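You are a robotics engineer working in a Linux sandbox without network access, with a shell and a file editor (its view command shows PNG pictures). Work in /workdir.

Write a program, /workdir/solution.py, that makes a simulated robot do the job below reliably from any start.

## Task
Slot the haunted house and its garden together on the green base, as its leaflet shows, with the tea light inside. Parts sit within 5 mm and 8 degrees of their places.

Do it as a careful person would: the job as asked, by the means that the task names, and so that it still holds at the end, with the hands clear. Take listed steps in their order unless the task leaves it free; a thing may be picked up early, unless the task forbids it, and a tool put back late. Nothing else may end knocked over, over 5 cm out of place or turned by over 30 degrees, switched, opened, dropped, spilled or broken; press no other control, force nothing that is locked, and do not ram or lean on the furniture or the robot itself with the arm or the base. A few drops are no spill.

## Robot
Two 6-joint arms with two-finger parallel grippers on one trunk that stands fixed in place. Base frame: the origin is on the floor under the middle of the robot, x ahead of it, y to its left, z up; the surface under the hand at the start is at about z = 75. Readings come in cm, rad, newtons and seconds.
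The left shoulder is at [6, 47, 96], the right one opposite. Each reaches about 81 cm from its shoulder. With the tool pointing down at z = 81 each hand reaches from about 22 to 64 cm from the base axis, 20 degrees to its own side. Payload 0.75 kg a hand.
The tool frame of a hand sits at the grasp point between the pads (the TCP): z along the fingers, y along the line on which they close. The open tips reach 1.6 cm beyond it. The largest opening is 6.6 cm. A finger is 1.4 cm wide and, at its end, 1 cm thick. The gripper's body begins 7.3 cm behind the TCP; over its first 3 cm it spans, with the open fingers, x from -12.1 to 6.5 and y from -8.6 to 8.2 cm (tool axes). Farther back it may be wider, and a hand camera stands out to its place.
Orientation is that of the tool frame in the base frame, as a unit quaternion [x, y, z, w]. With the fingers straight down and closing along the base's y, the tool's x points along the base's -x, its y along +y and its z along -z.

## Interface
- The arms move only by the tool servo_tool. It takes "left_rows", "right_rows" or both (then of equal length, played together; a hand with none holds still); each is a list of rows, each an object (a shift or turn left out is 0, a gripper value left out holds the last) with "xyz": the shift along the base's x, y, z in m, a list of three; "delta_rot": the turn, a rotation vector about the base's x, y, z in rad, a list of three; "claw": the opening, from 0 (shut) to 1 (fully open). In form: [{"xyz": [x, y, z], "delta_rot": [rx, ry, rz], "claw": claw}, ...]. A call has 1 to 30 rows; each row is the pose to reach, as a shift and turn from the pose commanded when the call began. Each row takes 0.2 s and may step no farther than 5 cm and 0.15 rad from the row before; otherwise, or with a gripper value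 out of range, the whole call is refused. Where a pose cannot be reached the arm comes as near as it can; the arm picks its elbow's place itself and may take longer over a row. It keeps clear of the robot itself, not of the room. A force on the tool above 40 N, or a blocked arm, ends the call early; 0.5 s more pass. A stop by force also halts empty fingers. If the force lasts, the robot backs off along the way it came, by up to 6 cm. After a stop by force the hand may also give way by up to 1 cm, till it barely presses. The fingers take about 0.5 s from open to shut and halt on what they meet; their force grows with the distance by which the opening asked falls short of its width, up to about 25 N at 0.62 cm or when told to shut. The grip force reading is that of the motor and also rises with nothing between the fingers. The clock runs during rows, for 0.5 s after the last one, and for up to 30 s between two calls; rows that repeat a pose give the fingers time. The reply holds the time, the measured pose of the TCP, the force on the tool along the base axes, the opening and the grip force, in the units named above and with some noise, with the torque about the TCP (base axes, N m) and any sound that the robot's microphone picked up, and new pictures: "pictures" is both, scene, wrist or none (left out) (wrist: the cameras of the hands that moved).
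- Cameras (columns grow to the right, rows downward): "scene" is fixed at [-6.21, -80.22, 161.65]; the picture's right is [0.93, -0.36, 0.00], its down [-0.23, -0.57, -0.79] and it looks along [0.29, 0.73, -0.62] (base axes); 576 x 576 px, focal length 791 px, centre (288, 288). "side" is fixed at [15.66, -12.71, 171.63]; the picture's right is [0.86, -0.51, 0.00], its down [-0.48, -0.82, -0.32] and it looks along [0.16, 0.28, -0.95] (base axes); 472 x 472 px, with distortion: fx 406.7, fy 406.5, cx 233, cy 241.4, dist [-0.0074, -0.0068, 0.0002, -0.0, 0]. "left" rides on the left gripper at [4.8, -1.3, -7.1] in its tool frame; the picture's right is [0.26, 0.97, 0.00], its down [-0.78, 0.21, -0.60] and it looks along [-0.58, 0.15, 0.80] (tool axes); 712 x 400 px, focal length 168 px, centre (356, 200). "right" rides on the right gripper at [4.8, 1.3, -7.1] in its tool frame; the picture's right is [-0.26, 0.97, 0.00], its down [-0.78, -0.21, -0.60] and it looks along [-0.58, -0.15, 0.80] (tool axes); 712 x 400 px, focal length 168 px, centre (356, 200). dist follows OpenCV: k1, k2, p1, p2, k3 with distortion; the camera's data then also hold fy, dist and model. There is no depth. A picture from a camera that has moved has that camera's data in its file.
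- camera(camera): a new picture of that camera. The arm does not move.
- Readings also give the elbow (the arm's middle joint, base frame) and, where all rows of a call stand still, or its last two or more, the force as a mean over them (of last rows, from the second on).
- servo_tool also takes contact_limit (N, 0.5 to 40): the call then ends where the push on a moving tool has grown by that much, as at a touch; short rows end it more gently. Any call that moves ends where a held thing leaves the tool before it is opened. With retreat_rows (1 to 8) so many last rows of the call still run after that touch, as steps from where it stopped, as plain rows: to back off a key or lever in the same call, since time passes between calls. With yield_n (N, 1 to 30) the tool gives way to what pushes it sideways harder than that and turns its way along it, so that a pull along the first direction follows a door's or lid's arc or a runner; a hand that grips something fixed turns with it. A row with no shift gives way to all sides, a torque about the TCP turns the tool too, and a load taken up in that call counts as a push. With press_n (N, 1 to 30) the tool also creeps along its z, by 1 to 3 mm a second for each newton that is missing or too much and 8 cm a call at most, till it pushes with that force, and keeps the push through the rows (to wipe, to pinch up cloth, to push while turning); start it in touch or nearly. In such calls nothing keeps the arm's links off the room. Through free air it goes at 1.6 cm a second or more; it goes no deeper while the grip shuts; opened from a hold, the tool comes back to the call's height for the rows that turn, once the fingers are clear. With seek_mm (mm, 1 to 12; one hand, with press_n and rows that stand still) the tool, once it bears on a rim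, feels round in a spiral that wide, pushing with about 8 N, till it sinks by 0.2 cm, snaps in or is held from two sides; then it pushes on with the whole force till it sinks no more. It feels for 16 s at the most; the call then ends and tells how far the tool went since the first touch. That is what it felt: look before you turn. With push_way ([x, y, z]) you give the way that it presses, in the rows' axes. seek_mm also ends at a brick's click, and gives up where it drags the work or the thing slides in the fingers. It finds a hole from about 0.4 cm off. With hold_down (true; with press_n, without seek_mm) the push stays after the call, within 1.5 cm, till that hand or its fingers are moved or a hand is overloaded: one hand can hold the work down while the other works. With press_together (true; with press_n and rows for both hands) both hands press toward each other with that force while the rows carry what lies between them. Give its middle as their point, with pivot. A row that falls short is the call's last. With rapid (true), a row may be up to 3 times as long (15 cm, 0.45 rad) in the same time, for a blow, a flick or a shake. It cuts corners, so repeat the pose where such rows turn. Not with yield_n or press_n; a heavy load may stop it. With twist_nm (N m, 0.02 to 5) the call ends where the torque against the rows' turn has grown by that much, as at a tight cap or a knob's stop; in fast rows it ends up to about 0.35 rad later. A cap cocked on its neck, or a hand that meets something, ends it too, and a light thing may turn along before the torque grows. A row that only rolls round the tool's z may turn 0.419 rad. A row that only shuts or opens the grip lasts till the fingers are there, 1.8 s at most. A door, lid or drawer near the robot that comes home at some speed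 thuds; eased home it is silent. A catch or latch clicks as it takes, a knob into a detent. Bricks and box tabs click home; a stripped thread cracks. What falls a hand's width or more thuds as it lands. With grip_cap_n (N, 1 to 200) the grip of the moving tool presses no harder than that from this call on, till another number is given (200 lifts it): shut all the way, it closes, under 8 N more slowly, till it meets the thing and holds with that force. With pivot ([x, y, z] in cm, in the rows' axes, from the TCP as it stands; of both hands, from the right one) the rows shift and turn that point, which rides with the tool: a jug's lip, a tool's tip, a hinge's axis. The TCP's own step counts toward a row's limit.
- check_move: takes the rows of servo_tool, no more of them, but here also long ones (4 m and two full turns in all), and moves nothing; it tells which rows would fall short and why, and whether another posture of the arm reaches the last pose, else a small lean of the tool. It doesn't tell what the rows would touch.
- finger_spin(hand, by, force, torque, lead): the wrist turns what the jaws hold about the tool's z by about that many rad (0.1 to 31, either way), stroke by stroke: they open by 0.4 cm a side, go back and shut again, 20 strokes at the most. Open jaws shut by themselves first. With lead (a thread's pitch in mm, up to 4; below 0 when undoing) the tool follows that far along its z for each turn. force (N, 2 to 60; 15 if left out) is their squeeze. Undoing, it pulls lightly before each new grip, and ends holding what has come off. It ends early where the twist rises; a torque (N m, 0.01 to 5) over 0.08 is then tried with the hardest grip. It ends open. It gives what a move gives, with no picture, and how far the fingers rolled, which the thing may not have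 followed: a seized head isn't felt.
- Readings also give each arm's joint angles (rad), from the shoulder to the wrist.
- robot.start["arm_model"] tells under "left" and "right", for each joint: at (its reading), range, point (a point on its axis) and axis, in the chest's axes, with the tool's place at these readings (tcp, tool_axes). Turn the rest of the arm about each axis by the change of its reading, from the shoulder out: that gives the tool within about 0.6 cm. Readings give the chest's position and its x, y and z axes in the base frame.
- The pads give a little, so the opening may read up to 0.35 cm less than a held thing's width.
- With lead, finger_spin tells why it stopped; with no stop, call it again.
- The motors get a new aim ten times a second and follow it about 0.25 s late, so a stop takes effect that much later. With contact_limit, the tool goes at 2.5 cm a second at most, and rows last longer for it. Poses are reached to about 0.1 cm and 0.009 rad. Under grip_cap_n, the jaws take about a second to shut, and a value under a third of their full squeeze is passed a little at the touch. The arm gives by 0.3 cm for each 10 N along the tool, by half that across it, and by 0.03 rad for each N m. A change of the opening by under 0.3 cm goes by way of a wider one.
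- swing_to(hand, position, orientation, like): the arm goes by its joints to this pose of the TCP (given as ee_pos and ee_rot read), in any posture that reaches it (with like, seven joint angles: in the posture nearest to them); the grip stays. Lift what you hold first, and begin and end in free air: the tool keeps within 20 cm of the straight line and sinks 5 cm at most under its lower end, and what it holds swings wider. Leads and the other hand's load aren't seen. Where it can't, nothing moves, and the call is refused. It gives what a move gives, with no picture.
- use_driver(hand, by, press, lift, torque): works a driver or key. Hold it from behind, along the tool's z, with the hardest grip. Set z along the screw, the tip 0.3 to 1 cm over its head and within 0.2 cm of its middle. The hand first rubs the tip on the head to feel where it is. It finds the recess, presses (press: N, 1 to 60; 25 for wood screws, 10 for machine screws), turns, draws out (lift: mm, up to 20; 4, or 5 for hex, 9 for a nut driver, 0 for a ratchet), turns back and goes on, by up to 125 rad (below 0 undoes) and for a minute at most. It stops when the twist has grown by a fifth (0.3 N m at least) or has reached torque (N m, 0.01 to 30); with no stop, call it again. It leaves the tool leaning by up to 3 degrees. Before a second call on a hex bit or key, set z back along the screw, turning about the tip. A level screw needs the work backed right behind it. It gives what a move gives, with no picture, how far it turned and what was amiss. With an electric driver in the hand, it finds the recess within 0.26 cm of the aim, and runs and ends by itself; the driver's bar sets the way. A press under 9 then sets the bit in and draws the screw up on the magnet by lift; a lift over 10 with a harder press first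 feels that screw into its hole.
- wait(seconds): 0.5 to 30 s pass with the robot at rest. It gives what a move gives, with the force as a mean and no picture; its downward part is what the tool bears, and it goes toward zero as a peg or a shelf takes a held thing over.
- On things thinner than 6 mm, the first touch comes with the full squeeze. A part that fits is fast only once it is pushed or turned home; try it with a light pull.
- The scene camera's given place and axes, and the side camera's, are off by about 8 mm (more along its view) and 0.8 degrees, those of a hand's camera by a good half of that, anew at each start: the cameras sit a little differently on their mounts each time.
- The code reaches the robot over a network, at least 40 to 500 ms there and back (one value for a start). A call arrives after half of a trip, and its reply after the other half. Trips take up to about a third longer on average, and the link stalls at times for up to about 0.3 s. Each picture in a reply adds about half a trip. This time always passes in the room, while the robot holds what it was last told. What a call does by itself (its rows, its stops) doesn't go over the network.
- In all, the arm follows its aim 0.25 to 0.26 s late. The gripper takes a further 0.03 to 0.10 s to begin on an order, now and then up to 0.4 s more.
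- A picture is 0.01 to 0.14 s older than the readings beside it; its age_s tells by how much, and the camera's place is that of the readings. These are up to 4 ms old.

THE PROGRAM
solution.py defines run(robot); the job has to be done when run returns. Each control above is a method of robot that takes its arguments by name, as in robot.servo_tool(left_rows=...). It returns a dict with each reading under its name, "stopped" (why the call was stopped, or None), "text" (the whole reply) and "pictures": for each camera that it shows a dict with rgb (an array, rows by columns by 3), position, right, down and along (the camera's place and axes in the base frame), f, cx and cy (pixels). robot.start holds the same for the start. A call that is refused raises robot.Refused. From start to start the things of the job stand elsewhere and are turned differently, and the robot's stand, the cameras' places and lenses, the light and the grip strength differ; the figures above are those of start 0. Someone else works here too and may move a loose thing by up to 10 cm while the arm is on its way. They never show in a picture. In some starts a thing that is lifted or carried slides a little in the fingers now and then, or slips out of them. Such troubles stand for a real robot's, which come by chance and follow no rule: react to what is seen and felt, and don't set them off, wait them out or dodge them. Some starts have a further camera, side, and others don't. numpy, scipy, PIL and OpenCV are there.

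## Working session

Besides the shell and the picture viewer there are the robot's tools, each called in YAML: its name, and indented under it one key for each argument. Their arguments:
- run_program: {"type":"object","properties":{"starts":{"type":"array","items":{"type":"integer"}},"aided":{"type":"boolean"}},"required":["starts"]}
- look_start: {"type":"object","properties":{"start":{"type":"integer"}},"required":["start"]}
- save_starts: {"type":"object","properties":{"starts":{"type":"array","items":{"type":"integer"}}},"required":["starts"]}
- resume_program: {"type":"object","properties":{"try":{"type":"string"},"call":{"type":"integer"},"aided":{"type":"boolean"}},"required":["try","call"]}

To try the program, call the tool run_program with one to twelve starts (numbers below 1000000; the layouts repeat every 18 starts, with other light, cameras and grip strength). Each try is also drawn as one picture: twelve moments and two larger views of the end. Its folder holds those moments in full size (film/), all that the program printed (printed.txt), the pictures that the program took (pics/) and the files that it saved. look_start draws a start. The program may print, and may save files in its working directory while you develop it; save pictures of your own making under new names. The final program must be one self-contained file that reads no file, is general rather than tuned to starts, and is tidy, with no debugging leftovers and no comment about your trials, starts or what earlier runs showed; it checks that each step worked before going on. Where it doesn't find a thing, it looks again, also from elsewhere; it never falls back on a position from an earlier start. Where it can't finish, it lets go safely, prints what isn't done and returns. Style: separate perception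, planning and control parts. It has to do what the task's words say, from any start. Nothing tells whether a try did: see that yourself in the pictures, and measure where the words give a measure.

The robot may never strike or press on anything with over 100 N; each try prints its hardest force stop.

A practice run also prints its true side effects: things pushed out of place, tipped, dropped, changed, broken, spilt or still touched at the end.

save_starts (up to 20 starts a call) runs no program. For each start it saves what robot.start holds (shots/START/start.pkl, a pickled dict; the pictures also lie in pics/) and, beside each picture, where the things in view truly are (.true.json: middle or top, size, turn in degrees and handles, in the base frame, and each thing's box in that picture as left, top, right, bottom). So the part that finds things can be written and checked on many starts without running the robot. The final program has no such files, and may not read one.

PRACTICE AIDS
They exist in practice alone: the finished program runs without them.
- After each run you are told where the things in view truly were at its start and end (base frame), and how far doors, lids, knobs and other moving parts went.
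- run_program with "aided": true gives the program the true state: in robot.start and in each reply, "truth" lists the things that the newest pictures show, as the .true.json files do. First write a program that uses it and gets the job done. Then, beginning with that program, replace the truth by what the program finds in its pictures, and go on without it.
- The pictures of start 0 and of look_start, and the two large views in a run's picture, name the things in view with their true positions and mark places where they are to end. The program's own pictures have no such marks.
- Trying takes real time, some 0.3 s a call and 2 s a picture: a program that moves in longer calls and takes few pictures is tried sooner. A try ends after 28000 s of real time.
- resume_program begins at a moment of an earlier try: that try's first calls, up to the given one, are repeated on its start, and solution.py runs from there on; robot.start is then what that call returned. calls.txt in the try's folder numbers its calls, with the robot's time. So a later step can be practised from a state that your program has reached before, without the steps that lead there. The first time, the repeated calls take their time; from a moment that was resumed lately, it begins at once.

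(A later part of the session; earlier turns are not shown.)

```bash
cd /workdir && cat dev/src/m0*.py dev/src/m1*.py
```

```text
"""Builds the haunted house kit on its green base, in the order of the leaflet.

The file has five parts: geometry, the models of kit and hands, perception, planning and control,
followed by the job that ties them together. Lengths are in cm, poses are 4 x 4 matrices and a
twist is a shift followed by a rotation vector.
"""

import contextlib
import copy
import functools
import itertools
from dataclasses import dataclass, replace

import cv2
import numpy as np
from scipy.ndimage import gaussian_filter, gaussian_filter1d
from scipy.spatial import cKDTree
from scipy.spatial.transform import Rotation
from scipy.special import ndtr

# ==================================================================================================
# Geometry
# ==================================================================================================

UP = np.array([0.0, 0.0, 1.0])
CROSS = np.cross(np.eye(3), np.eye(3)[:, None]).reshape(3, 9)


def pose(x=0.0, y=0.0, z=0.0, yaw=0.0, pitch=0.0, roll=0.0):
    """A pose from a position and turns about z, the new y and the new x, in degrees."""
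    result = np.eye(4)
    result[:3, 3] = x, y, z
    if yaw or pitch or roll:
        result[:3, :3] = Rotation.from_euler("ZYX", [yaw, pitch, roll], degrees=True).as_matrix()
    return result


def from_twist(twist):
    result = np.eye(4)
    result[:3, :3] = cv2.Rodrigues(np.array(twist[3:], float))[0]
    result[:3, 3] = twist[:3]
    return result


def to_twist(motion):
    return np.r_[motion[:3, 3], Rotation.from_matrix(motion[:3, :3]).as_rotvec()]


def inverse(frame):
    result = np.eye(4)
    result[:3, :3] = frame[:3, :3].T
    result[:3, 3] = -frame[:3, :3].T @ frame[:3, 3]
    return result


def apply(frame, points):
    return np.asarray(points) @ frame[:3, :3].T + frame[:3, 3]


def moved(frame, shift):
    """The pose shifted along the base's axes."""
    result = frame.copy()
    result[:3, 3] += shift
    return result


def skew(vectors):
    """The matrices of the cross product with these vectors."""
    return (vectors @ CROSS).reshape(*np.shape(vectors), 3)


def adjoint(frame):
    """Carries a twist from the frame's own axes and origin to those of its parent."""
    turn = frame[:3, :3]
    return np.block([[turn, skew(frame[:3, 3]) @ turn], [np.zeros((3, 3)), turn]])


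def unit(vectors):
    return vectors / (np.linalg.norm(vectors, axis=-1, keepdims=True) + 1e-12)


def angle_between(first, second):
    """In degrees."""
    return float(np.degrees(np.arccos(np.clip(unit(first) @ unit(second), -1, 1))))


def spread(shift, turn):
    """The six deviations of a pose, from shifts in cm and turns in degrees (one or three each)."""
    return np.r_[np.broadcast_to(shift, 3), np.radians(np.broadcast_to(turn, 3))]


class Solid:
    """A rigid piece made of flat faces, each (corners, material, layer).

    Corners run counterclockwise as seen from outside. A higher layer is painted over a lower one.
    """

    def __init__(self, faces, convex=False):
        loops = [np.asarray(face[0], float) for face in faces]
        self.convex = convex
        self.corners = np.concatenate(loops)
        self.first = np.cumsum([0] + [len(loop) for loop in loops])
        self.material = np.array([face[1] for face in faces])
        self.layer = np.array([face[2] for face in faces])
        self.centre = np.array([loop.mean(0) for loop in loops])
        self.normal = unit(np.array([np.cross(loop, np.roll(loop, -1, 0)).sum(0) for loop in loops]))
        self.offset = (self.normal * self.centre).sum(1)
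        self._sample_edges(loops)

    def _sample_edges(self, loops, pitch=0.25):
        points, steps, owners = [], [], []
        for index, loop in enumerate(loops):
            for start, end in zip(loop, np.roll(loop, -1, 0)):
                count = max(1, round(np.linalg.norm(end - start) / pitch))
                points.append(start + np.outer((np.arange(count) + 0.5) / count, end - start))
                steps.append(np.tile((end - start) / count, (count, 1)))
                owners.append(np.full(count, index))
        self.edge_point, self.edge_step = np.concatenate(points), np.concatenate(steps)
        self.edge_face = np.concatenate(owners)

    def surface(self, pitch, margin=0.0):
        """Points spread over the faces, with the index of the face that shows at each."""
        points, owners = [np.zeros((0, 3))], [np.zeros(0, int)]
        for index, normal in enumerate(self.normal):
            loop = self.corners[self.first[index]:self.first[index + 1]]
            along = unit(loop[1] - loop[0])
            axes = np.array([along, np.cross(normal, along)])
            flat = ((loop - self.centre[index]) @ axes.T).astype(np.float32)
            grid = [np.arange(np.ceil(low / pitch), high / pitch) * pitch
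                    for low, high in zip(flat.min(0), flat.max(0))]
            inside = [spot for spot in itertools.product(*grid)
                      if cv2.pointPolygonTest(flat, tuple(map(float, spot)), True) >= margin]
            if inside:
                points.append(self.centre[index] + np.array(inside) @ axes)
                owners.append(np.full(len(inside), index))
        points, owners = np.concatenate(points), np.concatenate(owners)
        for index in np.flatnonzero(self.layer == DECAL_LAYER):
            loop = self.corners[self.first[index]:self.first[index + 1]]
            inward = np.cross(self.normal[index], np.roll(loop, -1, 0) - loop)
            within = (((points[:, None] - loop) * inward).sum(2) > 0).all(1)
            owners[within & (np.abs(points @ self.normal[index] - self.offset[index]) < 0.01)] = index
        return points, owners

    def distance(self, points):
        """A lower bound of the distance to a convex solid; negative inside it."""
        return (self.normal @ points.T - self.offset[:, None]).max(0)


SIDE_LAYER, CAP_LAYER, DECAL_LAYER = range(3)


def loft(rings, material, caps=None, decals=(), frame=np.eye(4), convex=True):
    """The solid through loops of equal length that run counterclockwise about its direction."""
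    rings = [apply(frame, ring) for ring in rings]
    faces = [([low[k - 1], low[k], high[k], high[k - 1]], material, SIDE_LAYER)
             for low, high in zip(rings, rings[1:]) for k in range(len(low))]
    caps = material if caps is None else caps
    faces += [(rings[0][::-1], caps, CAP_LAYER), (rings[-1], caps, CAP_LAYER)]
    faces += [(apply(frame, loop), paint, DECAL_LAYER) for loop, paint in decals]
    return Solid(faces, convex)


def level(outline, z):
    return np.c_[np.asarray(outline, float), np.full(len(outline), z)]


def rectangle(x0, x1, y0, y1):
    x0, x1 = sorted((x0, x1))
    y0, y1 = sorted((y0, y1))
    return np.array([(x0, y0), (x1, y0), (x1, y1), (x0, y1)], float)


def arc(x, y, radius, start=0.0, end=360.0, count=16):
    angles = np.radians(np.linspace(start, end, count, endpoint=end - start < 360))
    return np.c_[x + radius * np.cos(angles), y + radius * np.sin(angles)]


def box(x0, x1, y0, y1, z0, z1, material, frame=np.eye(4)):
    return loft([level(rectangle(x0, x1, y0, y1), z) for z in (z0, z1)], material, frame=frame)


def lathe(profile, material, count=16):
    """The solid of revolution about z through (radius, height) pairs."""
    swell = 1 / np.cos(np.pi / count / 1.5)
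    return loft([level(arc(0, 0, swell * radius, count=count), z) for radius, z in profile], material)


# ==================================================================================================
# Models of the kit and of the hands
# ==================================================================================================

TABLE_Z = 75.0
SIDES = ("left", "right")

# OPEN stands for whatever the models don't cover, HIDDEN for the robot's own bulk.
(OPEN, HIDDEN, FINGER, GREEN, SAND, SLOT, BURNT, RECESS, PINE, OAK, DOWEL, PURPLE, YELLOW, MOON, ORANGE,
 BARK, BLACK, GREY, WHITE, SLATE, FLAME, STEM, PAPER) = range(23)
COLOURS = np.array([
    (170, 165, 160), (70, 64, 58), (80, 72, 64), (150, 175, 96), (235, 212, 160), (42, 32, 22),
    (95, 65, 45), (84, 63, 49), (235, 192, 140), (190, 150, 102), (160, 128, 90), (145, 86, 134),
    (260, 196, 82), (290, 250, 112), (240, 122, 55), (145, 97, 63), (75, 62, 55), (152, 140, 130),
    (255, 235, 216), (70, 62, 58), (300, 240, 150), (120, 115, 45), (270, 250, 232)], np.float32)

PLY = 0.3
BOARD = 1.5
TAB_DEPTH = 1.0
MOUTH = 0.57
PLATE_AXES = np.array([[0, 0, 1, 0], [1, 0, 0, 0], [0, 1, 0, 0], [0, 0, 0, 1]], float)


@dataclass
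class Shape:
    """What a thing looks like and how it may be held.

    A plate stands in its own y-z plane with its shoulders at z = 0. `pinches` are the (y, z) places
    for the finger tips on its face, and `waists` the (y, z, width) places for a grip on its edges.
    `foot` is the half width and the lowest z of what goes into a slot. `rests` are the ways in which
    it may lie on a level surface, as the turn about its y in degrees. `width` is what the fingers span.
    """

    solids: list
    kind: str = "fixture"
    pinches: tuple = ()
    waists: tuple = ()
    foot: tuple = (0.0, 0.0)
    rests: tuple = (0,)
    width: float = PLY

    @property
    def round(self):
        return self.kind in ("light", "pumpkin")

    def __post_init__(self):
        self.corners = np.concatenate([solid.corners for solid in self.solids])
        self.centre = (self.corners.min(0) + self.corners.max(0)) / 2
        points = np.concatenate([solid.edge_point for solid in self.solids] +
                                [solid.surface(0.5)[0] for solid in self.solids] + [self.corners])
        self.points = points[np.unique(np.round(points / 0.3), axis=0, return_index=True)[1]]
        self.radius = np.linalg.norm(self.corners - self.centre, axis=1).max()

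    def skin(self):
        """Samples of the surface as rows of point, normal, material and area; rare colours count more."""
        pitch, rows = self.radius / (5 if self.round else 11), []
        for solid in self.solids:
            points, faces = solid.surface(pitch, 0.02)
            rows.append(np.c_[points, solid.normal[faces], solid.material[faces],
                              np.full(len(faces), pitch ** 2)])
        rows = np.concatenate(rows)
        for material in np.unique(rows[:, 6]):
            rows[rows[:, 6] == material, 7] /= max(np.mean(rows[:, 6] == material), 0.03) ** 0.35
        return rows[rows[:, 6] != OPEN]


def resting(shape, tip, yaw=0.0):
    """The pose of a shape, tipped over by so many degrees, with its centre over the origin."""
    turn = pose(yaw=yaw, pitch=tip)
    x, y, _ = apply(turn, shape.centre)
    return moved(turn, [-x, -y, -apply(turn, shape.corners)[:, 2].min()])


def mirrored(*pieces):
    """The whole outline from the pieces of its right half, which run from bottom to top."""
    half = np.concatenate([np.asarray(piece, float).reshape(-1, 2) for piece in pieces])
    return np.r_[half, (half * [-1, 1])[::-1][half[::-1, 0] > 1e-6]]


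def tab(half_width, middle=0.0):
    """The outline of a chamfered tab; of one in the middle, only the right half."""
    right = np.array([(half_width - 0.15, -TAB_DEPTH), (half_width, -0.75), (half_width, 0)])
    return np.r_[right[::-1] * [-1, 1], right] + [middle, 0] if middle else right


def window(middle, half_width, bottom, top):
    return np.r_[[(middle - half_width, bottom), (middle + half_width, bottom)],
                 arc(middle, top - half_width, half_width, 0, 180, 7)]


def plywood(outline, paint, decals=(), frame=np.eye(4)):
    """A plate cut from plywood, painted alike on both faces and burnt at the edges."""
    both = [(level(loop, PLY / 2), colour) for loop, colour in decals]
    both += [(level(loop, -PLY / 2)[::-1], colour) for loop, colour in decals]
    return loft([level(outline, z) for z in (-PLY / 2, PLY / 2)], BURNT, paint, both,
                frame @ PLATE_AXES, convex=False)


def plate(outline, paint, decals, pinches, waists):
    lowest = outline[:, 1].min()
    foot = np.abs(outline[outline[:, 1] < lowest + 0.5, 0]).max(), lowest
    return Shape([plywood(outline, paint, decals)], "plate", pinches, waists, foot, (90, 0))


def plates():
    """The flat parts of the kit."""
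    gable = [(5.2, 0), (5.2, 6.2), (4.42, 6.83), (4.19, 6.3), (4.19, 3.1), (3.81, 3.1), (3.81, 6.3),
             (3.58, 6.85), (3.58, 7.51), (0, 10.4)]
    gable_pinches = ((0, 8.2), (1.6, 7.2), (-1.6, 7.2))
    pickets = [[(y + 0.35, 2.1), (y + 0.35, 2.55), (y, 3.0), (y - 0.35, 2.55), (y - 0.35, 2.1)]
               for y in (3.85, 2.75, 1.65, 0.55)]
    both = (-1, 1)
    return {
        "rear wall": plate(
            mirrored(tab(2.2), gable), PURPLE,
            [(window(1.72 * s, 0.82, 2.58, 5.4), YELLOW) for s in both],
            gable_pinches, ((0, -0.55, 4.4),)),
        "door wall": plate(
            mirrored(tab(0.8, 2.4), gable), PURPLE,
            [(window(2.52 * s, 0.62, 2.16, 4.62), YELLOW) for s in both] +
            [(window(0, 1.12, 0.04, 4.05), ORANGE), (arc(0, 7.0, 1.12), YELLOW)],
            gable_pinches, ((2.4, -0.55, 1.6), (-2.4, -0.55, 1.6))),
        "side wall": plate(
            mirrored([(2.78, 0), (3.01, 0.55), (3.01, 3.1), (3.39, 3.1), (3.39, 0.55), (3.62, 0),
                      (4.4, 0), (4.4, 6.6)]), PURPLE,
            [(window(1.1 * s, 0.68, 2.17, 5.05), YELLOW) for s in both], ((0, 4.7),), ()),
        "fence": plate(
            mirrored(tab(2.8), [(4.2, 0)], *pickets), WHITE,
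            [(rectangle(1.1 * k - 0.2, 1.1 * k + 0.2, 0.75, 1.6), OPEN) for k in range(-3, 4)],
            ((0, 1.2), (2.2, 1.7), (-2.2, 1.7)), ((0, -0.5, 5.6),)),
        "moon": plate(
            mirrored(tab(1.0), [(1.5, 0), (0.38, 0.8)], arc(0, 8.8, 2.31, -80.5, 90, 14)), MOON,
            [(mirrored([(1.48, 0), (0.38, 0.8)]), BLACK), (rectangle(-0.38, 0.38, 0.8, 6.5), BLACK)],
            ((0, 8.6),), ((0, 8.8, 4.6),)),
        "forked tree": plate(
            mirrored(tab(1.2), [(1.7, 0), (0.85, 0.8), (0.8, 4.42), (2.0, 6.3), (3.05, 7.25),
                                (2.8, 7.6), (2.1, 7.0), (2.03, 8.25), (2.8, 9.25), (2.55, 9.5),
                                (1.97, 8.95), (1.87, 9.8), (1.32, 9.8), (1.6, 6.85), (0.45, 5.15),
                                (0.19, 4.8), (0.19, 2.2)]), BARK, [],
            ((0, 3.4), (1.75, 6.3), (-1.75, 6.3)), ((0, 3.5, 1.6),)),
        "tall tree": plate(
            mirrored([(0.19, 2.2), (0.19, 0.55), (0.42, 0), (1.7, 0), (0.84, 0.85), (0.7, 5.58),
                      (2.45, 6.7), (2.9, 8.8), (2.38, 8.92), (2.03, 7.05), (0.52, 6.08),
                      (0.1, 10.8)]), BARK, [],
            ((0, 7.4), (0, 9.0), (2.2, 6.8), (-2.2, 6.8)), ((0, 4.6, 1.55),)),
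        "ghost": plate(
            mirrored(tab(1.4), [(2.0, 0), (1.6, 2.22), (2.2, 3.2)], arc(0, 4.2, 1.41, -23, 90, 7)),
            WHITE, [(arc(0, 3.5, 0.3, count=8), BLACK)] +
            [(arc(0.5 * s, 4.45, 0.24, count=8), BLACK) for s in both], ((0, 3.6),), ((0, 4.2, 2.8),)),
        "gate": plate(
            mirrored(tab(1.64), [(2.2, 0)], arc(0, 2.4, 2.21, 0, 90, 7)), ORANGE,
            [(rectangle(0.7 * k - 0.12, 0.7 * k + 0.12, 0.6, top), BLACK)
             for k, top in zip(range(-2, 3), (3.15, 3.65, 3.8, 3.65, 3.15))],
            ((0, 2.9), (0, 3.3)), ((0, 2.0, 4.4),)),
        "gravestone": plate(
            mirrored(tab(0.8), [(1.4, 0)], arc(0, 2.4, 1.41, 0, 90, 6)), GREY,
            [(rectangle(-0.15, 0.15, 1.15, 3.0), BLACK), (rectangle(-0.7, 0.7, 2.15, 2.45), BLACK)],
            ((0, 2.0),), ((0, 2.0, 2.8),)),
        "bat": plate(
            mirrored([(0.19, 0.78), (0.19, 0.35), (0.38, 0), (0.62, 0), (0.68, 1.3), (1.3, 1.68),
                      (1.9, 1.45), (2.25, 2.0), (2.9, 2.02), (2.45, 3.27), (1.5, 3.0), (0.6, 2.48),
                      (0.5, 3.2), (0.2, 2.8)]), BLACK, [],
            ((0, 2.05), (1.25, 1.6), (-1.25, 1.6)), ((0, 0.6, 1.3),)),
    }


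RIDGE = 0.386
CREST = 1.8
EAVES = 4.89


def roof():
    """Two slabs, a keel and a notched crest. The ridge runs along y, with the origin under it."""
    slabs = [loft([level([(0, 0), (6.05, -EAVES), (6.24, -4.656), (0, RIDGE)], z) for z in (-4.6, 4.6)],
                  SLATE, BURNT, frame=pose(yaw=yaw) @ PLATE_AXES) for yaw in (90, -90)]
    keel = loft([level(rectangle(-0.85, 0.85, -y, y), z) for y, z in ((2.4, -1.75), (2.95, -0.7))], DOWEL)
    crest = plywood(mirrored([(3.2, -0.1), (3.2, CREST), (0.42, CREST), (0.19, CREST - 0.55),
                              (0.19, CREST - 1.0)]), ORANGE, frame=pose(z=RIDGE))
    return Shape(slabs + [keel, crest], "roof", ((0, RIDGE + 0.35),))


def tea_light():
    return Shape([lathe([(1.88, 0), (1.88, 1.68)], WHITE, 24),
                  lathe([(0.25, 1.95), (0.42, 2.55), (0.3, 3.15), (0.06, 3.8)], FLAME, 8)],
                 "light", ((0, 1.3), (0, 1.6)), width=3.8)


PEG = 0.8


def pumpkin():
    """The origin is where the peg leaves the body."""
    return Shape([lathe([(0.5, 0), (1.15, 0.3), (1.38, 0.95), (1.32, 1.5), (1.02, 2.05)], ORANGE),
                  lathe([(0.16, -PEG), (0.29, -0.6), (0.29, 0.02)], DOWEL, 8),
                  lathe([(0.2, 2.03), (0.17, 2.8)], STEM, 8)],
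                 "pumpkin", ((0, 1.1),), foot=(0.29, -PEG), rests=(0, 48, 110), width=2.76)


def board(half_x, half_y, paint, sides, decals):
    """A slab with its origin in the middle of its top."""
    outline = rectangle(-half_x, half_x, -half_y, half_y)
    return Shape([loft([level(outline, z) for z in (-BOARD, 0)], sides, paint,
                       [(level(loop, 0), colour) for loop, colour in decals])])


def slot_marks(slots, width):
    """The dark openings of slots, each given as (x, y, half the length of the tab that it takes)."""
    lip = width / 2 - 0.12
    return [(rectangle(x - width / 2, x + width / 2, y - half - lip, y + half + lip), SLOT)
            for x, y, half in slots]


SLOTS = {
    "base": ((6.4, -10.3, 1.0), (6.2, 0, 2.2), (4.3, 10, 1.2), (1.0, -10.3, 1.4), (-0.2, 2.4, 0.8),
             (-0.2, -2.4, 0.8), (-2.8, 10, 0.8), (-7.4, 7.8, 2.8), (-7.4, -7.8, 2.8), (-7.4, 0, 1.64)),
    "wall rack": ((10.5, 0, 2.2), (6.3, 2.4, 0.8), (6.3, -2.4, 0.8), (2.1, 0, 4.4), (-2.1, 0, 4.4),
                  (-6.3, 0, 2.8), (-10.5, 0, 2.8)),
    "garden rack": ((8.8, 0, 1.0), (4.6, 4.2, 1.2), (4.6, -4.4, 1.7), (0.4, 4.2, 1.64), (0.4, -4.0, 1.4),
                    (-3.8, 4.2, 0.8), (-3.8, -3.8, 0.68)),
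}
HOLES = {"base": ((-3.9, 4.2), (-3.9, -5.2)), "wall rack": (), "garden rack": ((-8.6, 3.0), (-8.6, -3.0))}
RECESS_DEPTH = 0.4
LEAFLET_LEAN = 31.0


def fixtures():
    holes = {name: [(arc(x, y, 0.46 if name == "base" else 0.34, count=10), SLOT) for x, y in spots]
             for name, spots in HOLES.items()}
    path = [([(-8.95, -1.9), (-0.33, -0.97), (-0.33, 0.97), (-8.95, 1.9)], SAND)]
    recess = [(arc(3, 0, 2.03, count=24), RECESS)]
    return {
        "base": board(8.97, 13.47, GREEN, SLOT,
                      path + recess + holes["base"] + slot_marks(SLOTS["base"], MOUTH)),
        "wall rack": board(12.55, 6.0, OAK, DOWEL, slot_marks(SLOTS["wall rack"], 0.36)),
        "garden rack": board(10.8, 8.0, PINE, DOWEL,
                             holes["garden rack"] + slot_marks(SLOTS["garden rack"], 0.36)),
        "leaflet": Shape([box(0, 0.3, -21, 21, 0, 28.6, PAPER, pose(pitch=LEAFLET_LEAN))]),
    }


def kit():
    """The shape of every thing by its name."""
    shapes = {**fixtures(), **plates(), "roof": roof(), "tea light": tea_light(), "pumpkin": pumpkin()}
    for name in ("side wall", "fence", "pumpkin"):
        shapes["first " + name] = shapes["second " + name] = shapes.pop(name)
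    return shapes


SHAPES = kit()

# The rack in which each plate comes, and its place there.
RACKED = {
    "rear wall": ("wall rack", pose(10.5, 0)),
    "door wall": ("wall rack", pose(6.3, 0)),
    "first side wall": ("wall rack", pose(2.1, 0, -TAB_DEPTH)),
    "second side wall": ("wall rack", pose(-2.1, 0, -TAB_DEPTH)),
    "first fence": ("wall rack", pose(-6.3, 0)),
    "second fence": ("wall rack", pose(-10.5, 0)),
    "moon": ("garden rack", pose(8.8, 0)),
    "forked tree": ("garden rack", pose(4.6, 4.2)),
    "tall tree": ("garden rack", pose(4.6, -4.4, -TAB_DEPTH)),
    "gate": ("garden rack", pose(0.4, 4.2)),
    "ghost": ("garden rack", pose(0.4, -4.0)),
    "gravestone": ("garden rack", pose(-3.8, 4.2)),
    "bat": ("garden rack", pose(-3.8, -3.8, -0.9)),
}

# The steps of the leaflet: each part with its place on the base, whose x points to its rear.
STEPS = {
    "tea light": pose(3, 0, -RECESS_DEPTH),
    "door wall": pose(-0.2, 0),
    "rear wall": pose(6.2, 0),
    "first side wall": pose(3, -4, yaw=90),
    "second side wall": pose(3, 4, yaw=90),
    "roof": pose(3, 0, 10.4, yaw=90),
    "bat": pose(3, 0, 10.4 + RIDGE + CREST - 1.78),
    "forked tree": pose(4.3, 10),
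    "tall tree": pose(4.3, 10, yaw=90),
    "gravestone": pose(-2.8, 10),
    "ghost": pose(1.0, -10.3),
    "moon": pose(6.4, -10.3),
    "first pumpkin": pose(-3.9, 4.2),
    "second pumpkin": pose(-3.9, -5.2),
    "gate": pose(-7.4, 0),
    "first fence": pose(-7.4, -7.8),
    "second fence": pose(-7.4, 7.8),
}

# The parts that are set on another part, and those that have to wait for another one.
SUPPORT = {"bat": "roof", "tall tree": "forked tree"}
NEEDS = {**dict(zip(list(STEPS)[1:7], STEPS)), **SUPPORT}

# How far above its place a part first meets what guides it in, if not by the length of a tab.
ENTRY = {"tea light": RECESS_DEPTH, "first side wall": 6.85, "second side wall": 6.85, "roof": 1.8, "bat": 1.78,
         "tall tree": 5.3, "first pumpkin": PEG, "second pumpkin": PEG}

# The hand, in its tool frame. A finger is given by rows of z, its two x and its inner and outer y.
MAX_GAP = 6.6
TIP = np.array([0.35, 0.0, 1.63])
FINGER_TIP = ((-1.5, -1.233, 1.47, 0.3, 1.5), (1.63, -0.138, 0.837, 0.0, 0.194))
FINGER_NECK = ((-5.5, -2.8, 3.3, 0.1, 2.75), (-1.5, -1.28, 1.55, 0.25, 1.56))
FINGER_ROOT = ((-7.3, -2.4, 2.6, 0.2, 2.9), (-5.5, -2.8, 3.3, 0.1, 2.75))


def finger(rows, sign, material):
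    return loft([level(rectangle(x0, x1, sign * y0, sign * y1), z) for z, x0, x1, y0, y1 in rows], material)


FINGERS = {sign: (finger(FINGER_TIP, sign, FINGER), finger(FINGER_NECK, sign, HIDDEN),
                  finger(FINGER_ROOT, sign, HIDDEN)) for sign in (-1, 1)}
PALM = (box(-3.6, 3.6, -8.4, 8.4, -10.9, -7.3, HIDDEN),
        box(-12.1, -3.6, -4.5, 4.5, -15.0, -9.5, HIDDEN),
        box(-3.6, 3.6, -3.6, 3.6, -23.0, -10.9, HIDDEN))
CAMERA_HOUSING = {"left": box(3.0, 6.5, -3.2, 0.2, -9.8, -6.9, HIDDEN),
                  "right": box(3.0, 6.5, -0.2, 3.2, -9.8, -6.9, HIDDEN)}
CAMERA_MOUNT = {"left": from_twist([4.8, -1.3, -7.1, -0.5440, -0.4188, 1.2640]),
                "right": from_twist([4.8, 1.3, -7.1, -0.4489, -0.5823, 1.7595])}
FOREARM = box(-3.5, 3.5, -3.5, 3.5, -3.0, 33.0, HIDDEN)
STAND = box(-20.0, 17.7, -62.0, 62.0, 60.0, 83.7, HIDDEN)
ARM_FOOT = (lathe([(10.0, -13.0), (10.0, -7.6), (5.3, -3.4)], HIDDEN), lathe([(5.5, -8.0), (5.0, 4.0)], HIDDEN))


def finger_solids(gap):
    """The pieces of both fingers with their poses in the tool frame."""
    return [(solid, pose(y=sign * gap / 2)) for sign in (-1, 1) for solid in FINGERS[sign]]


def hand_solids(side, gap):
    return finger_solids(gap) + [(solid, np.eye(4)) for solid in (*PALM, CAMERA_HOUSING[side])]


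class Chain:
    """The kinematics of one arm, whose last three axes meet in the wrist."""

    JOINTS = [0, 1, 3, 4, 5, 6]

    def __init__(self, model, chest):
        self.home = np.array(model["at"])[self.JOINTS]
        self.limits = np.array(model["range"])[self.JOINTS]
        self.point = np.array(model["point"])[self.JOINTS] + chest
        self.axis = unit(np.array(model["axis"])[self.JOINTS])
        self.tool = pose(*(np.array(model["tcp"]) + chest))
        self.tool[:3, :3] = Rotation.from_matrix(np.array(model["tool_axes"]).T).as_matrix()
        self.shoulder, self.elbow, self.wrist = self.point[[1, 2, 4]]

    def links(self, joints):
        """How far each link has moved from its pose in the model."""
        motion, result = np.eye(4), []
        for axis, point, angle in zip(self.axis, self.point, joints - self.home):
            turn = from_twist(np.r_[0, 0, 0, axis * angle])
            turn[:3, 3] = point - turn[:3, :3] @ point
            motion = motion @ turn
            result.append(motion)
        return result

    def forward(self, joints):
        return self.links(joints)[-1] @ self.tool

    def twists(self, joints):
        """The twist of the tool, about the base's origin, for a turn of each joint."""
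        links = np.array(self.links(joints))
        axes = np.einsum("jab,jb->ja", links[:, :3, :3], self.axis)
        points = np.einsum("jab,jb->ja", links[:, :3, :3], self.point) + links[:, :3, 3]
        return np.r_[np.cross(points, axes).T, axes.T]

    def swung(self, joints, height):
        """The joints after the shoulder alone has raised the tool by this height."""
        shoulder = self.twists(joints)[:, 1]
        rise = (shoulder[:3] + np.cross(shoulder[3:], self.forward(joints)[:3, 3]))[2]
        return joints + np.eye(6)[1] * height / rise

    def forearm(self, joints):
        """A frame at the elbow whose z points to the wrist."""
        along = unit(self.wrist - self.elbow)
        frame = pose(*self.elbow)
        frame[:3, :3] = np.c_[self.axis[2], np.cross(along, self.axis[2]), along]
        return self.links(joints)[2] @ frame

    def _turn_onto(self, joint, start, end):
        axis = self.axis[joint]
        return np.arctan2(axis @ skew(start) @ end, start @ end - (axis @ start) * (axis @ end))

    def _turn(self, joint, angle):
        return cv2.Rodrigues(self.axis[joint] * angle)[0]

    def _wrapped(self, joint, change):
        return (self.home[joint] + change + np.pi) % (2 * np.pi) - np.pi

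    def solve(self, tool):
        """The joints for a tool pose, elbow up and wrist bent down; None where it is too far."""
        motion = tool @ inverse(self.tool)
        reach = apply(motion, self.wrist) - self.shoulder
        upper, lower = self.elbow - self.shoulder, self.wrist - self.elbow
        cosine = (reach @ reach - upper @ upper - lower @ lower) / (
            2 * np.linalg.norm(upper) * np.linalg.norm(lower))
        if abs(cosine) >= 1:
            return None
        waist = self._turn_onto(0, skew(self.axis[1]) @ UP, reach)
        elbow = np.arccos(cosine) - self._turn_onto(2, upper, lower)
        turn = self._turn(0, waist)
        lift = self._turn_onto(1, upper + self._turn(2, elbow) @ lower, turn.T @ reach)
        rest = (turn @ self._turn(1, lift) @ self._turn(2, elbow)).T @ motion[:3, :3]
        aim = rest @ self.axis[5]
        pitch = np.arccos(np.clip(aim @ self.axis[3], -1, 1)) - self.home[4]
        roll = self._turn_onto(3, self._turn(4, pitch) @ self.axis[5], aim)
        rest = (self._turn(3, roll) @ self._turn(4, pitch)).T @ rest
        spin = self._turn_onto(5, self.axis[4], rest @ self.axis[4])
        changes = waist, lift, elbow, roll, pitch, spin
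        return np.array([self._wrapped(joint, change) for joint, change in enumerate(changes)])
```

```bash
cd /workdir && sed -n 1,330p dev/src/m2*.py
```

```text
# ==================================================================================================
# Perception
# ==================================================================================================

JOINT_OFFSET = np.radians([0.6, 0.6, 0.6, 1.6, 1.6, 4.5])
JOINT_DRIFT = 0.0015
MOUNT_ERROR = spread(0.3, 0.4)
ON_TABLE = spread((0.5, 0.5, 0.02), (0.05, 0.05, 3))
IN_SLOT = spread((0.02, 0.05, 0.04), (0.5, 1.2, 0.5))
SEATED = spread(0.06, 0.8)
NEAR = 0.4


def eye(side):
    return side + " eye"


def tone(rgb, black=12):
    """Log brightness and two log colour ratios; differences near the black level count little."""
    logs = np.log(np.maximum(rgb, 0) + black)
    return np.stack([logs.mean(-1), logs[..., 0] - logs[..., 1], logs[..., 2] - logs[..., 1]], -1)


def shaded(materials, rise):
    """The colours of materials on faces whose normals have this upward part."""
    return COLOURS[materials] * (0.62 + 0.38 * np.maximum(rise, -0.2))[..., None]


def lens_of(picture):
    return (float(picture["f"]), np.array([picture["cx"], picture["cy"]]) - 0.5,
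            np.array(picture["rgb"].shape[1::-1]))


def blur_of(rgb):
    """The width in pixels of a sharp edge in this picture, as the search for edges will see it."""
    fine, coarse = (np.hypot(*np.gradient(cv2.GaussianBlur(rgb.mean(2), (0, 0), width))) for width in (0.6, 2))
    ridges = (coarse > np.percentile(coarse, 97)) & (fine >= 0.9 * cv2.dilate(fine, np.ones((3, 3))))
    ratio = np.percentile(fine[ridges] / coarse[ridges], 30)
    return float(np.clip(np.sqrt((4 - 0.6 ** 2) / max(ratio ** 2 - 1, 1)), 0.7, 1.4))


class View:
    """The picture of one hand's camera, or a planned one, with the readings that belong to it."""

    def __init__(self, world, side, picture=None):
        self.side, self.joints, self.gaps = side, dict(world.joints), dict(world.gaps)
        self.focal, self.middle, self.size = world.lens[side]
        self.rgb = None if picture is None else world.balanced(side, picture["rgb"].astype(np.float32))
        self.blur = 1.0 if picture is None else blur_of(self.rgb)

    def project(self, points):
        return points[..., :2] / np.maximum(points[..., 2:], NEAR) * self.focal + self.middle

    def holds(self, pixels, margin=0):
        return ((pixels >= margin) & (pixels <= self.size - 1 - margin)).all(-1)

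    def sample(self, pixels):
        pixels = pixels.astype(np.float32)
        return cv2.remap(self.rgb, pixels[..., 0], pixels[..., 1], cv2.INTER_LINEAR,
                         borderMode=cv2.BORDER_REPLICATE)


class World:
    """A Kalman filter over the poses of all things, the arms' joint errors and the camera mounts.

    Each thing has a pose in its parent: the table (None), another thing or a hand.
    """

    def __init__(self, start):
        chest = np.round(start["chest position"])
        self.chains = {side: Chain(start["arm_model"][side], chest) for side in SIDES}
        self.lens = {side: lens_of(start["pictures"][side]) for side in SIDES}
        self.joints, self.gaps, self.seen_at = {}, {}, {}
        self.parent, self.local, self.gain = {}, {}, {}
        self.offset = {side: np.zeros(6) for side in SIDES}
        self.drift = {side: np.zeros(6) for side in SIDES}
        names = [*SIDES, *(side + " drift" for side in SIDES), *map(eye, SIDES), *SHAPES]
        self.index = {name: slice(6 * k, 6 * k + 6) for k, name in enumerate(names)}
        self.cov = np.zeros((6 * len(names), 6 * len(names)))
        for side in SIDES:
            self.loosen(side, JOINT_OFFSET)
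            self.loosen(side + " drift", np.full(6, JOINT_DRIFT))
            self.put(eye(side), side, CAMERA_MOUNT[side], MOUNT_ERROR)
        self.read(start)

    def copy(self):
        twin = copy.copy(self)
        for name in ("parent", "local", "index", "offset", "drift", "cov", "joints", "gaps"):
            setattr(twin, name, getattr(self, name).copy())
        return twin

    def adopt(self, twin):
        self.__dict__.update(twin.__dict__)

    def read(self, reply):
        for side in SIDES:
            self.joints[side] = np.array(reply[side + "_joint angles"])[Chain.JOINTS]
            self.gaps[side] = reply[side + "_finger_gap"]

    def balanced(self, side, rgb):
        """A picture with its camera's exposure and cast taken out, as judged by the base's green."""
        pixels = rgb[::3, ::3].reshape(-1, 3)
        red, green, blue = pixels.T
        lawn = pixels[(green > 70) & (green > 1.06 * red) & (green > 1.45 * blue) & (green < 2.4 * blue)]
        if len(lawn) > 400:
            gain = COLOURS[GREEN] / np.median(lawn, axis=0)
            self.gain[side] = 0.6 * self.gain.get(side, gain) + 0.4 * gain
        return rgb * self.gain.get(side, np.float32(1))

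    def things(self):
        return [name for name in SHAPES if name in self.local]

    def held(self, side):
        return next((name for name in self.things() if self.parent[name] == side), None)

    def supposing(self, side, joints):
        """A copy of the world in which an arm has truly got to these joints."""
        twin = self.copy()
        twin.joints[side] = joints - self.error(side)
        return twin

    def put(self, name, parent, local, doubt, about=np.eye(4)):
        """Sets a pose afresh, with deviations along the axes of the frame `about` in the thing."""
        self.parent[name], self.local[name] = parent, local
        self.cov[self.index[name], :] = self.cov[:, self.index[name]] = 0
        self.loosen(name, doubt, about)

    def loosen(self, name, doubt, about=np.eye(4)):
        carry = adjoint(about)
        self.cov[self.index[name], self.index[name]] += carry @ np.diag(doubt ** 2) @ carry.T

    def attach(self, name, parent):
        """Gives a thing another parent and leaves it where it is."""
        rows, span = self.relative_rows(name, parent), self.index[name]
        self.parent[name], self.local[name] = parent, self.within(name, parent)
        self.cov[span, :] = rows @ self.cov
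        self.cov[:, span] = self.cov @ rows.T

    def swap(self, first, second):
        """Exchanges the names of two things that are alike."""
        for table in (self.parent, self.local, self.index):
            table[first], table[second] = table[second], table[first]

    def centre(self, name):
        return apply(self.frame(name), SHAPES[name].centre)

    def forget(self, name):
        self.local.pop(name, None)
        self.parent.pop(name, None)

    def age(self):
        """Lets the part of the joint errors that depends on posture fade with the arms' travel."""
        for side in SIDES:
            travel = np.abs(self.joints[side] - self.seen_at.get(side, self.joints[side]))
            keep = np.exp(-travel.max() / 0.4) * np.where(travel > 0, 0.93, 0.99)
            rows = self.index[side + " drift"]
            self.drift[side] = self.drift[side] * keep
            self.cov[rows, :] *= keep[:, None]
            self.cov[:, rows] *= keep
            self.loosen(side + " drift", JOINT_DRIFT * np.sqrt(1 - keep ** 2))
            self.seen_at[side] = self.joints[side]

    def error(self, side):
        """What has to be added to an arm's joint readings."""
        return self.offset[side] + self.drift[side]

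    def true_joints(self, side, view=None):
        return (view or self).joints[side] + self.error(side)

    def frame(self, name, view=None):
        """The pose in the base frame, now or at the time of a view."""
        if name is None:
            return np.eye(4)
        if name in SIDES:
            return self.chains[name].forward(self.true_joints(name, view))
        return self.frame(self.parent[name], view) @ self.local[name]

    def within(self, name, other, view=None):
        return inverse(self.frame(other, view)) @ self.frame(name, view)

    def _twist_rows(self, name, view):
        rows = np.zeros((6, len(self.cov)))
        while name is not None and name not in SIDES:
            rows[:, self.index[name]] = adjoint(self.frame(name, view))
            name = self.parent[name]
        if name is not None:
            twists = self.chains[name].twists(self.true_joints(name, view))
            rows[:, self.index[name]] = rows[:, self.index[name + " drift"]] = twists
        return rows

    def relative_rows(self, name, other, view=None):
        """How the state moves a thing, in its own frame, as seen from another."""
        rows = self._twist_rows(name, view) - self._twist_rows(other, view)
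        return adjoint(inverse(self.frame(name, view))) @ rows

    def nudge(self, change):
        for side in SIDES:
            self.offset[side] = self.offset[side] + change[self.index[side]]
            self.drift[side] = self.drift[side] + change[self.index[side + " drift"]]
        for name in self.local:
            self.local[name] = self.local[name] @ from_twist(change[self.index[name]])

    def absorb(self, rows, twist, information):
        """Takes in a fitted relative twist, which already honours the prior, and its information."""
        gain = self.cov @ rows.T
        prior = rows @ gain + 1e-12 * np.eye(6)
        self.nudge(gain @ np.linalg.solve(prior, twist))
        self.cov = self.cov - gain @ np.linalg.solve(np.eye(6) + information @ prior, information) @ gain.T
        self.cov = (self.cov + self.cov.T) / 2

    def solids(self, name, view=None):
        """The solids of a thing or of a hand's fingers, with their poses in its frame."""
        if name in SIDES:
            return finger_solids((view or self).gaps[name])
        return [(solid, np.eye(4)) for solid in SHAPES[name].solids]

    def scene(self, view):
        """All that the camera of a view may see, as (name, solid, pose in the base frame)."""
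        items = [(None, STAND, np.eye(4))]
        for name in [*self.things(), *SIDES]:
            frame = self.frame(name, view)
            items += [(name, solid, frame @ local) for solid, local in self.solids(name, view)]
        for side in SIDES:
            if side != view.side:
                frame = self.frame(side, view)
                items += [(side, solid, frame) for solid in (*PALM, CAMERA_HOUSING[side])]
                items.append((side, FOREARM, self.chains[side].forearm(self.true_joints(side, view))))
        return items


def clipped(loop):
    """The part of a polygon, in a camera's frame, that lies in front of the camera."""
    kept = []
    for start, end in zip(np.roll(loop, 1, 0), loop):
        if (start[2] > NEAR) != (end[2] > NEAR):
            kept.append(start + (end - start) * (NEAR - start[2]) / (end[2] - start[2]))
        if end[2] > NEAR:
            kept.append(end)
    return np.array(kept)


def render(view, camera, items, pixels, fineness=3):
    """For each pixel: the index of the item that shows there (or -1), its material, rise and depth."""
    item_at, material = np.full(len(pixels), -1), np.full(len(pixels), OPEN)
    rise, depth = np.ones(len(pixels)), np.full(len(pixels), np.inf)
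    rays = np.c_[(pixels - view.middle) / view.focal, np.ones(len(pixels))]
    to_camera = inverse(camera)
    for index, (_, solid, frame) in enumerate(items):
        relative = to_camera @ frame
        corners = apply(relative, solid.corners)
        if corners[:, 2].max() <= NEAR:
            continue
        whole, flat = corners[:, 2].min() > NEAR, view.project(corners)
        chosen = np.arange(len(pixels))
        if whole:
            (left, top), (right, bottom) = flat.min(0), flat.max(0)
            chosen = np.flatnonzero((pixels[:, 0] >= left) & (pixels[:, 0] <= right) &
                                    (pixels[:, 1] >= top) & (pixels[:, 1] <= bottom))
        if not len(chosen):
            continue
        origin = pixels[chosen].min(0) - 1
        cells = np.round((pixels[chosen] - origin) * fineness).astype(int)
        canvas = np.zeros(cells.max(0)[::-1] + 2, np.uint8)
        lens = inverse(relative)[:3, 3]
        height = solid.normal @ lens - solid.offset
        order = np.lexsort((-np.linalg.norm(solid.centre - lens, axis=1) * (solid.layer == SIDE_LAYER),
                            solid.layer))
        for face in order[height[order] > 0]:
            span = slice(solid.first[face], solid.first[face + 1])
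            loop = flat[span] if whole else clipped(corners[span])
            if len(loop):
                loop = loop if whole else view.project(loop)
                cv2.fillPoly(canvas, [np.round((loop - origin) * fineness * 8).astype(np.int32)],
                             int(face) + 1, shift=3)
        faces = canvas[cells[:, 1], cells[:, 0]].astype(int) - 1
        chosen, faces = chosen[faces >= 0], faces[faces >= 0]
        slope = -((solid.normal @ relative[:3, :3].T)[faces] * rays[chosen]).sum(1)
        distance = np.clip(height[faces] / np.maximum(slope, 1e-6), corners[:, 2].min(), corners[:, 2].max())
        nearer = distance < depth[chosen]
        chosen, faces = chosen[nearer], faces[nearer]
        depth[chosen], item_at[chosen], material[chosen] = distance[nearer], index, solid.material[faces]
        rise[chosen] = (solid.normal @ frame[2, :3])[faces]
    return item_at, material, rise, depth


@dataclass
class Edges:
    """Points on the visible edges of one thing, and the colours expected on their two sides."""

    pixel: np.ndarray
    normal: np.ndarray
    rows: np.ndarray
    weight: np.ndarray
    colour: np.ndarray
    known: np.ndarray


PROBES = np.array([-3.4, -2.6, -1.85, -1.1, -0.4, 0.4, 1.1, 1.85, 2.6, 3.4])
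BORDERS = (PROBES[1:] + PROBES[:-1]) / 2
INSIDE = len(PROBES) // 2 - 1


def blurred_edges(colour, blur):
    """From the colours at the probes: where an edge shows through the blur, its contrast, and the
    shares that the probes have in the colours to its two sides."""
    offsets, steps = np.linspace(-1, 1, 21), np.diff(colour, axis=1)
    slope = np.exp(-0.5 * ((offsets[:, None] - BORDERS) / blur) ** 2) @ steps
    peak = np.linalg.norm(slope, axis=2).argmax(1)
    steepest = slope[np.arange(len(peak)), peak]
    contrast = np.linalg.norm(steepest, axis=1)
    contrast *= (abs(offsets[peak]) < 0.95) & ((steepest * steps[:, INSIDE]).sum(1) > 0.45 * contrast ** 2)
    flanks = offsets[peak, None, None] + [[-1.5], [1.5]]
    return offsets[peak], contrast, np.diff(ndtr((np.r_[-99, BORDERS, 99] - flanks) / blur))


def visible_edges(world, view, name):
    """Where the model expects clear edges of a thing; `rows` tells how its twist shifts each."""
    items, camera = world.scene(view), world.frame(eye(view.side), view)
    to_camera, pieces = inverse(camera), []
    for index, (owner, solid, frame) in enumerate(items):
        if owner == name and solid.material[0] != HIDDEN:
            relative = to_camera @ frame
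            facing = solid.normal @ inverse(relative)[:3, 3] > solid.offset
            chosen = facing[solid.edge_face] & (solid.material[solid.edge_face] != OPEN)
            pieces.append(np.c_[apply(relative, solid.edge_point[chosen]),
                                solid.edge_step[chosen] @ relative[:3, :3].T,
                                solid.material[solid.edge_face[chosen]], np.full(chosen.sum(), index)])
    table = np.concatenate(pieces)
```

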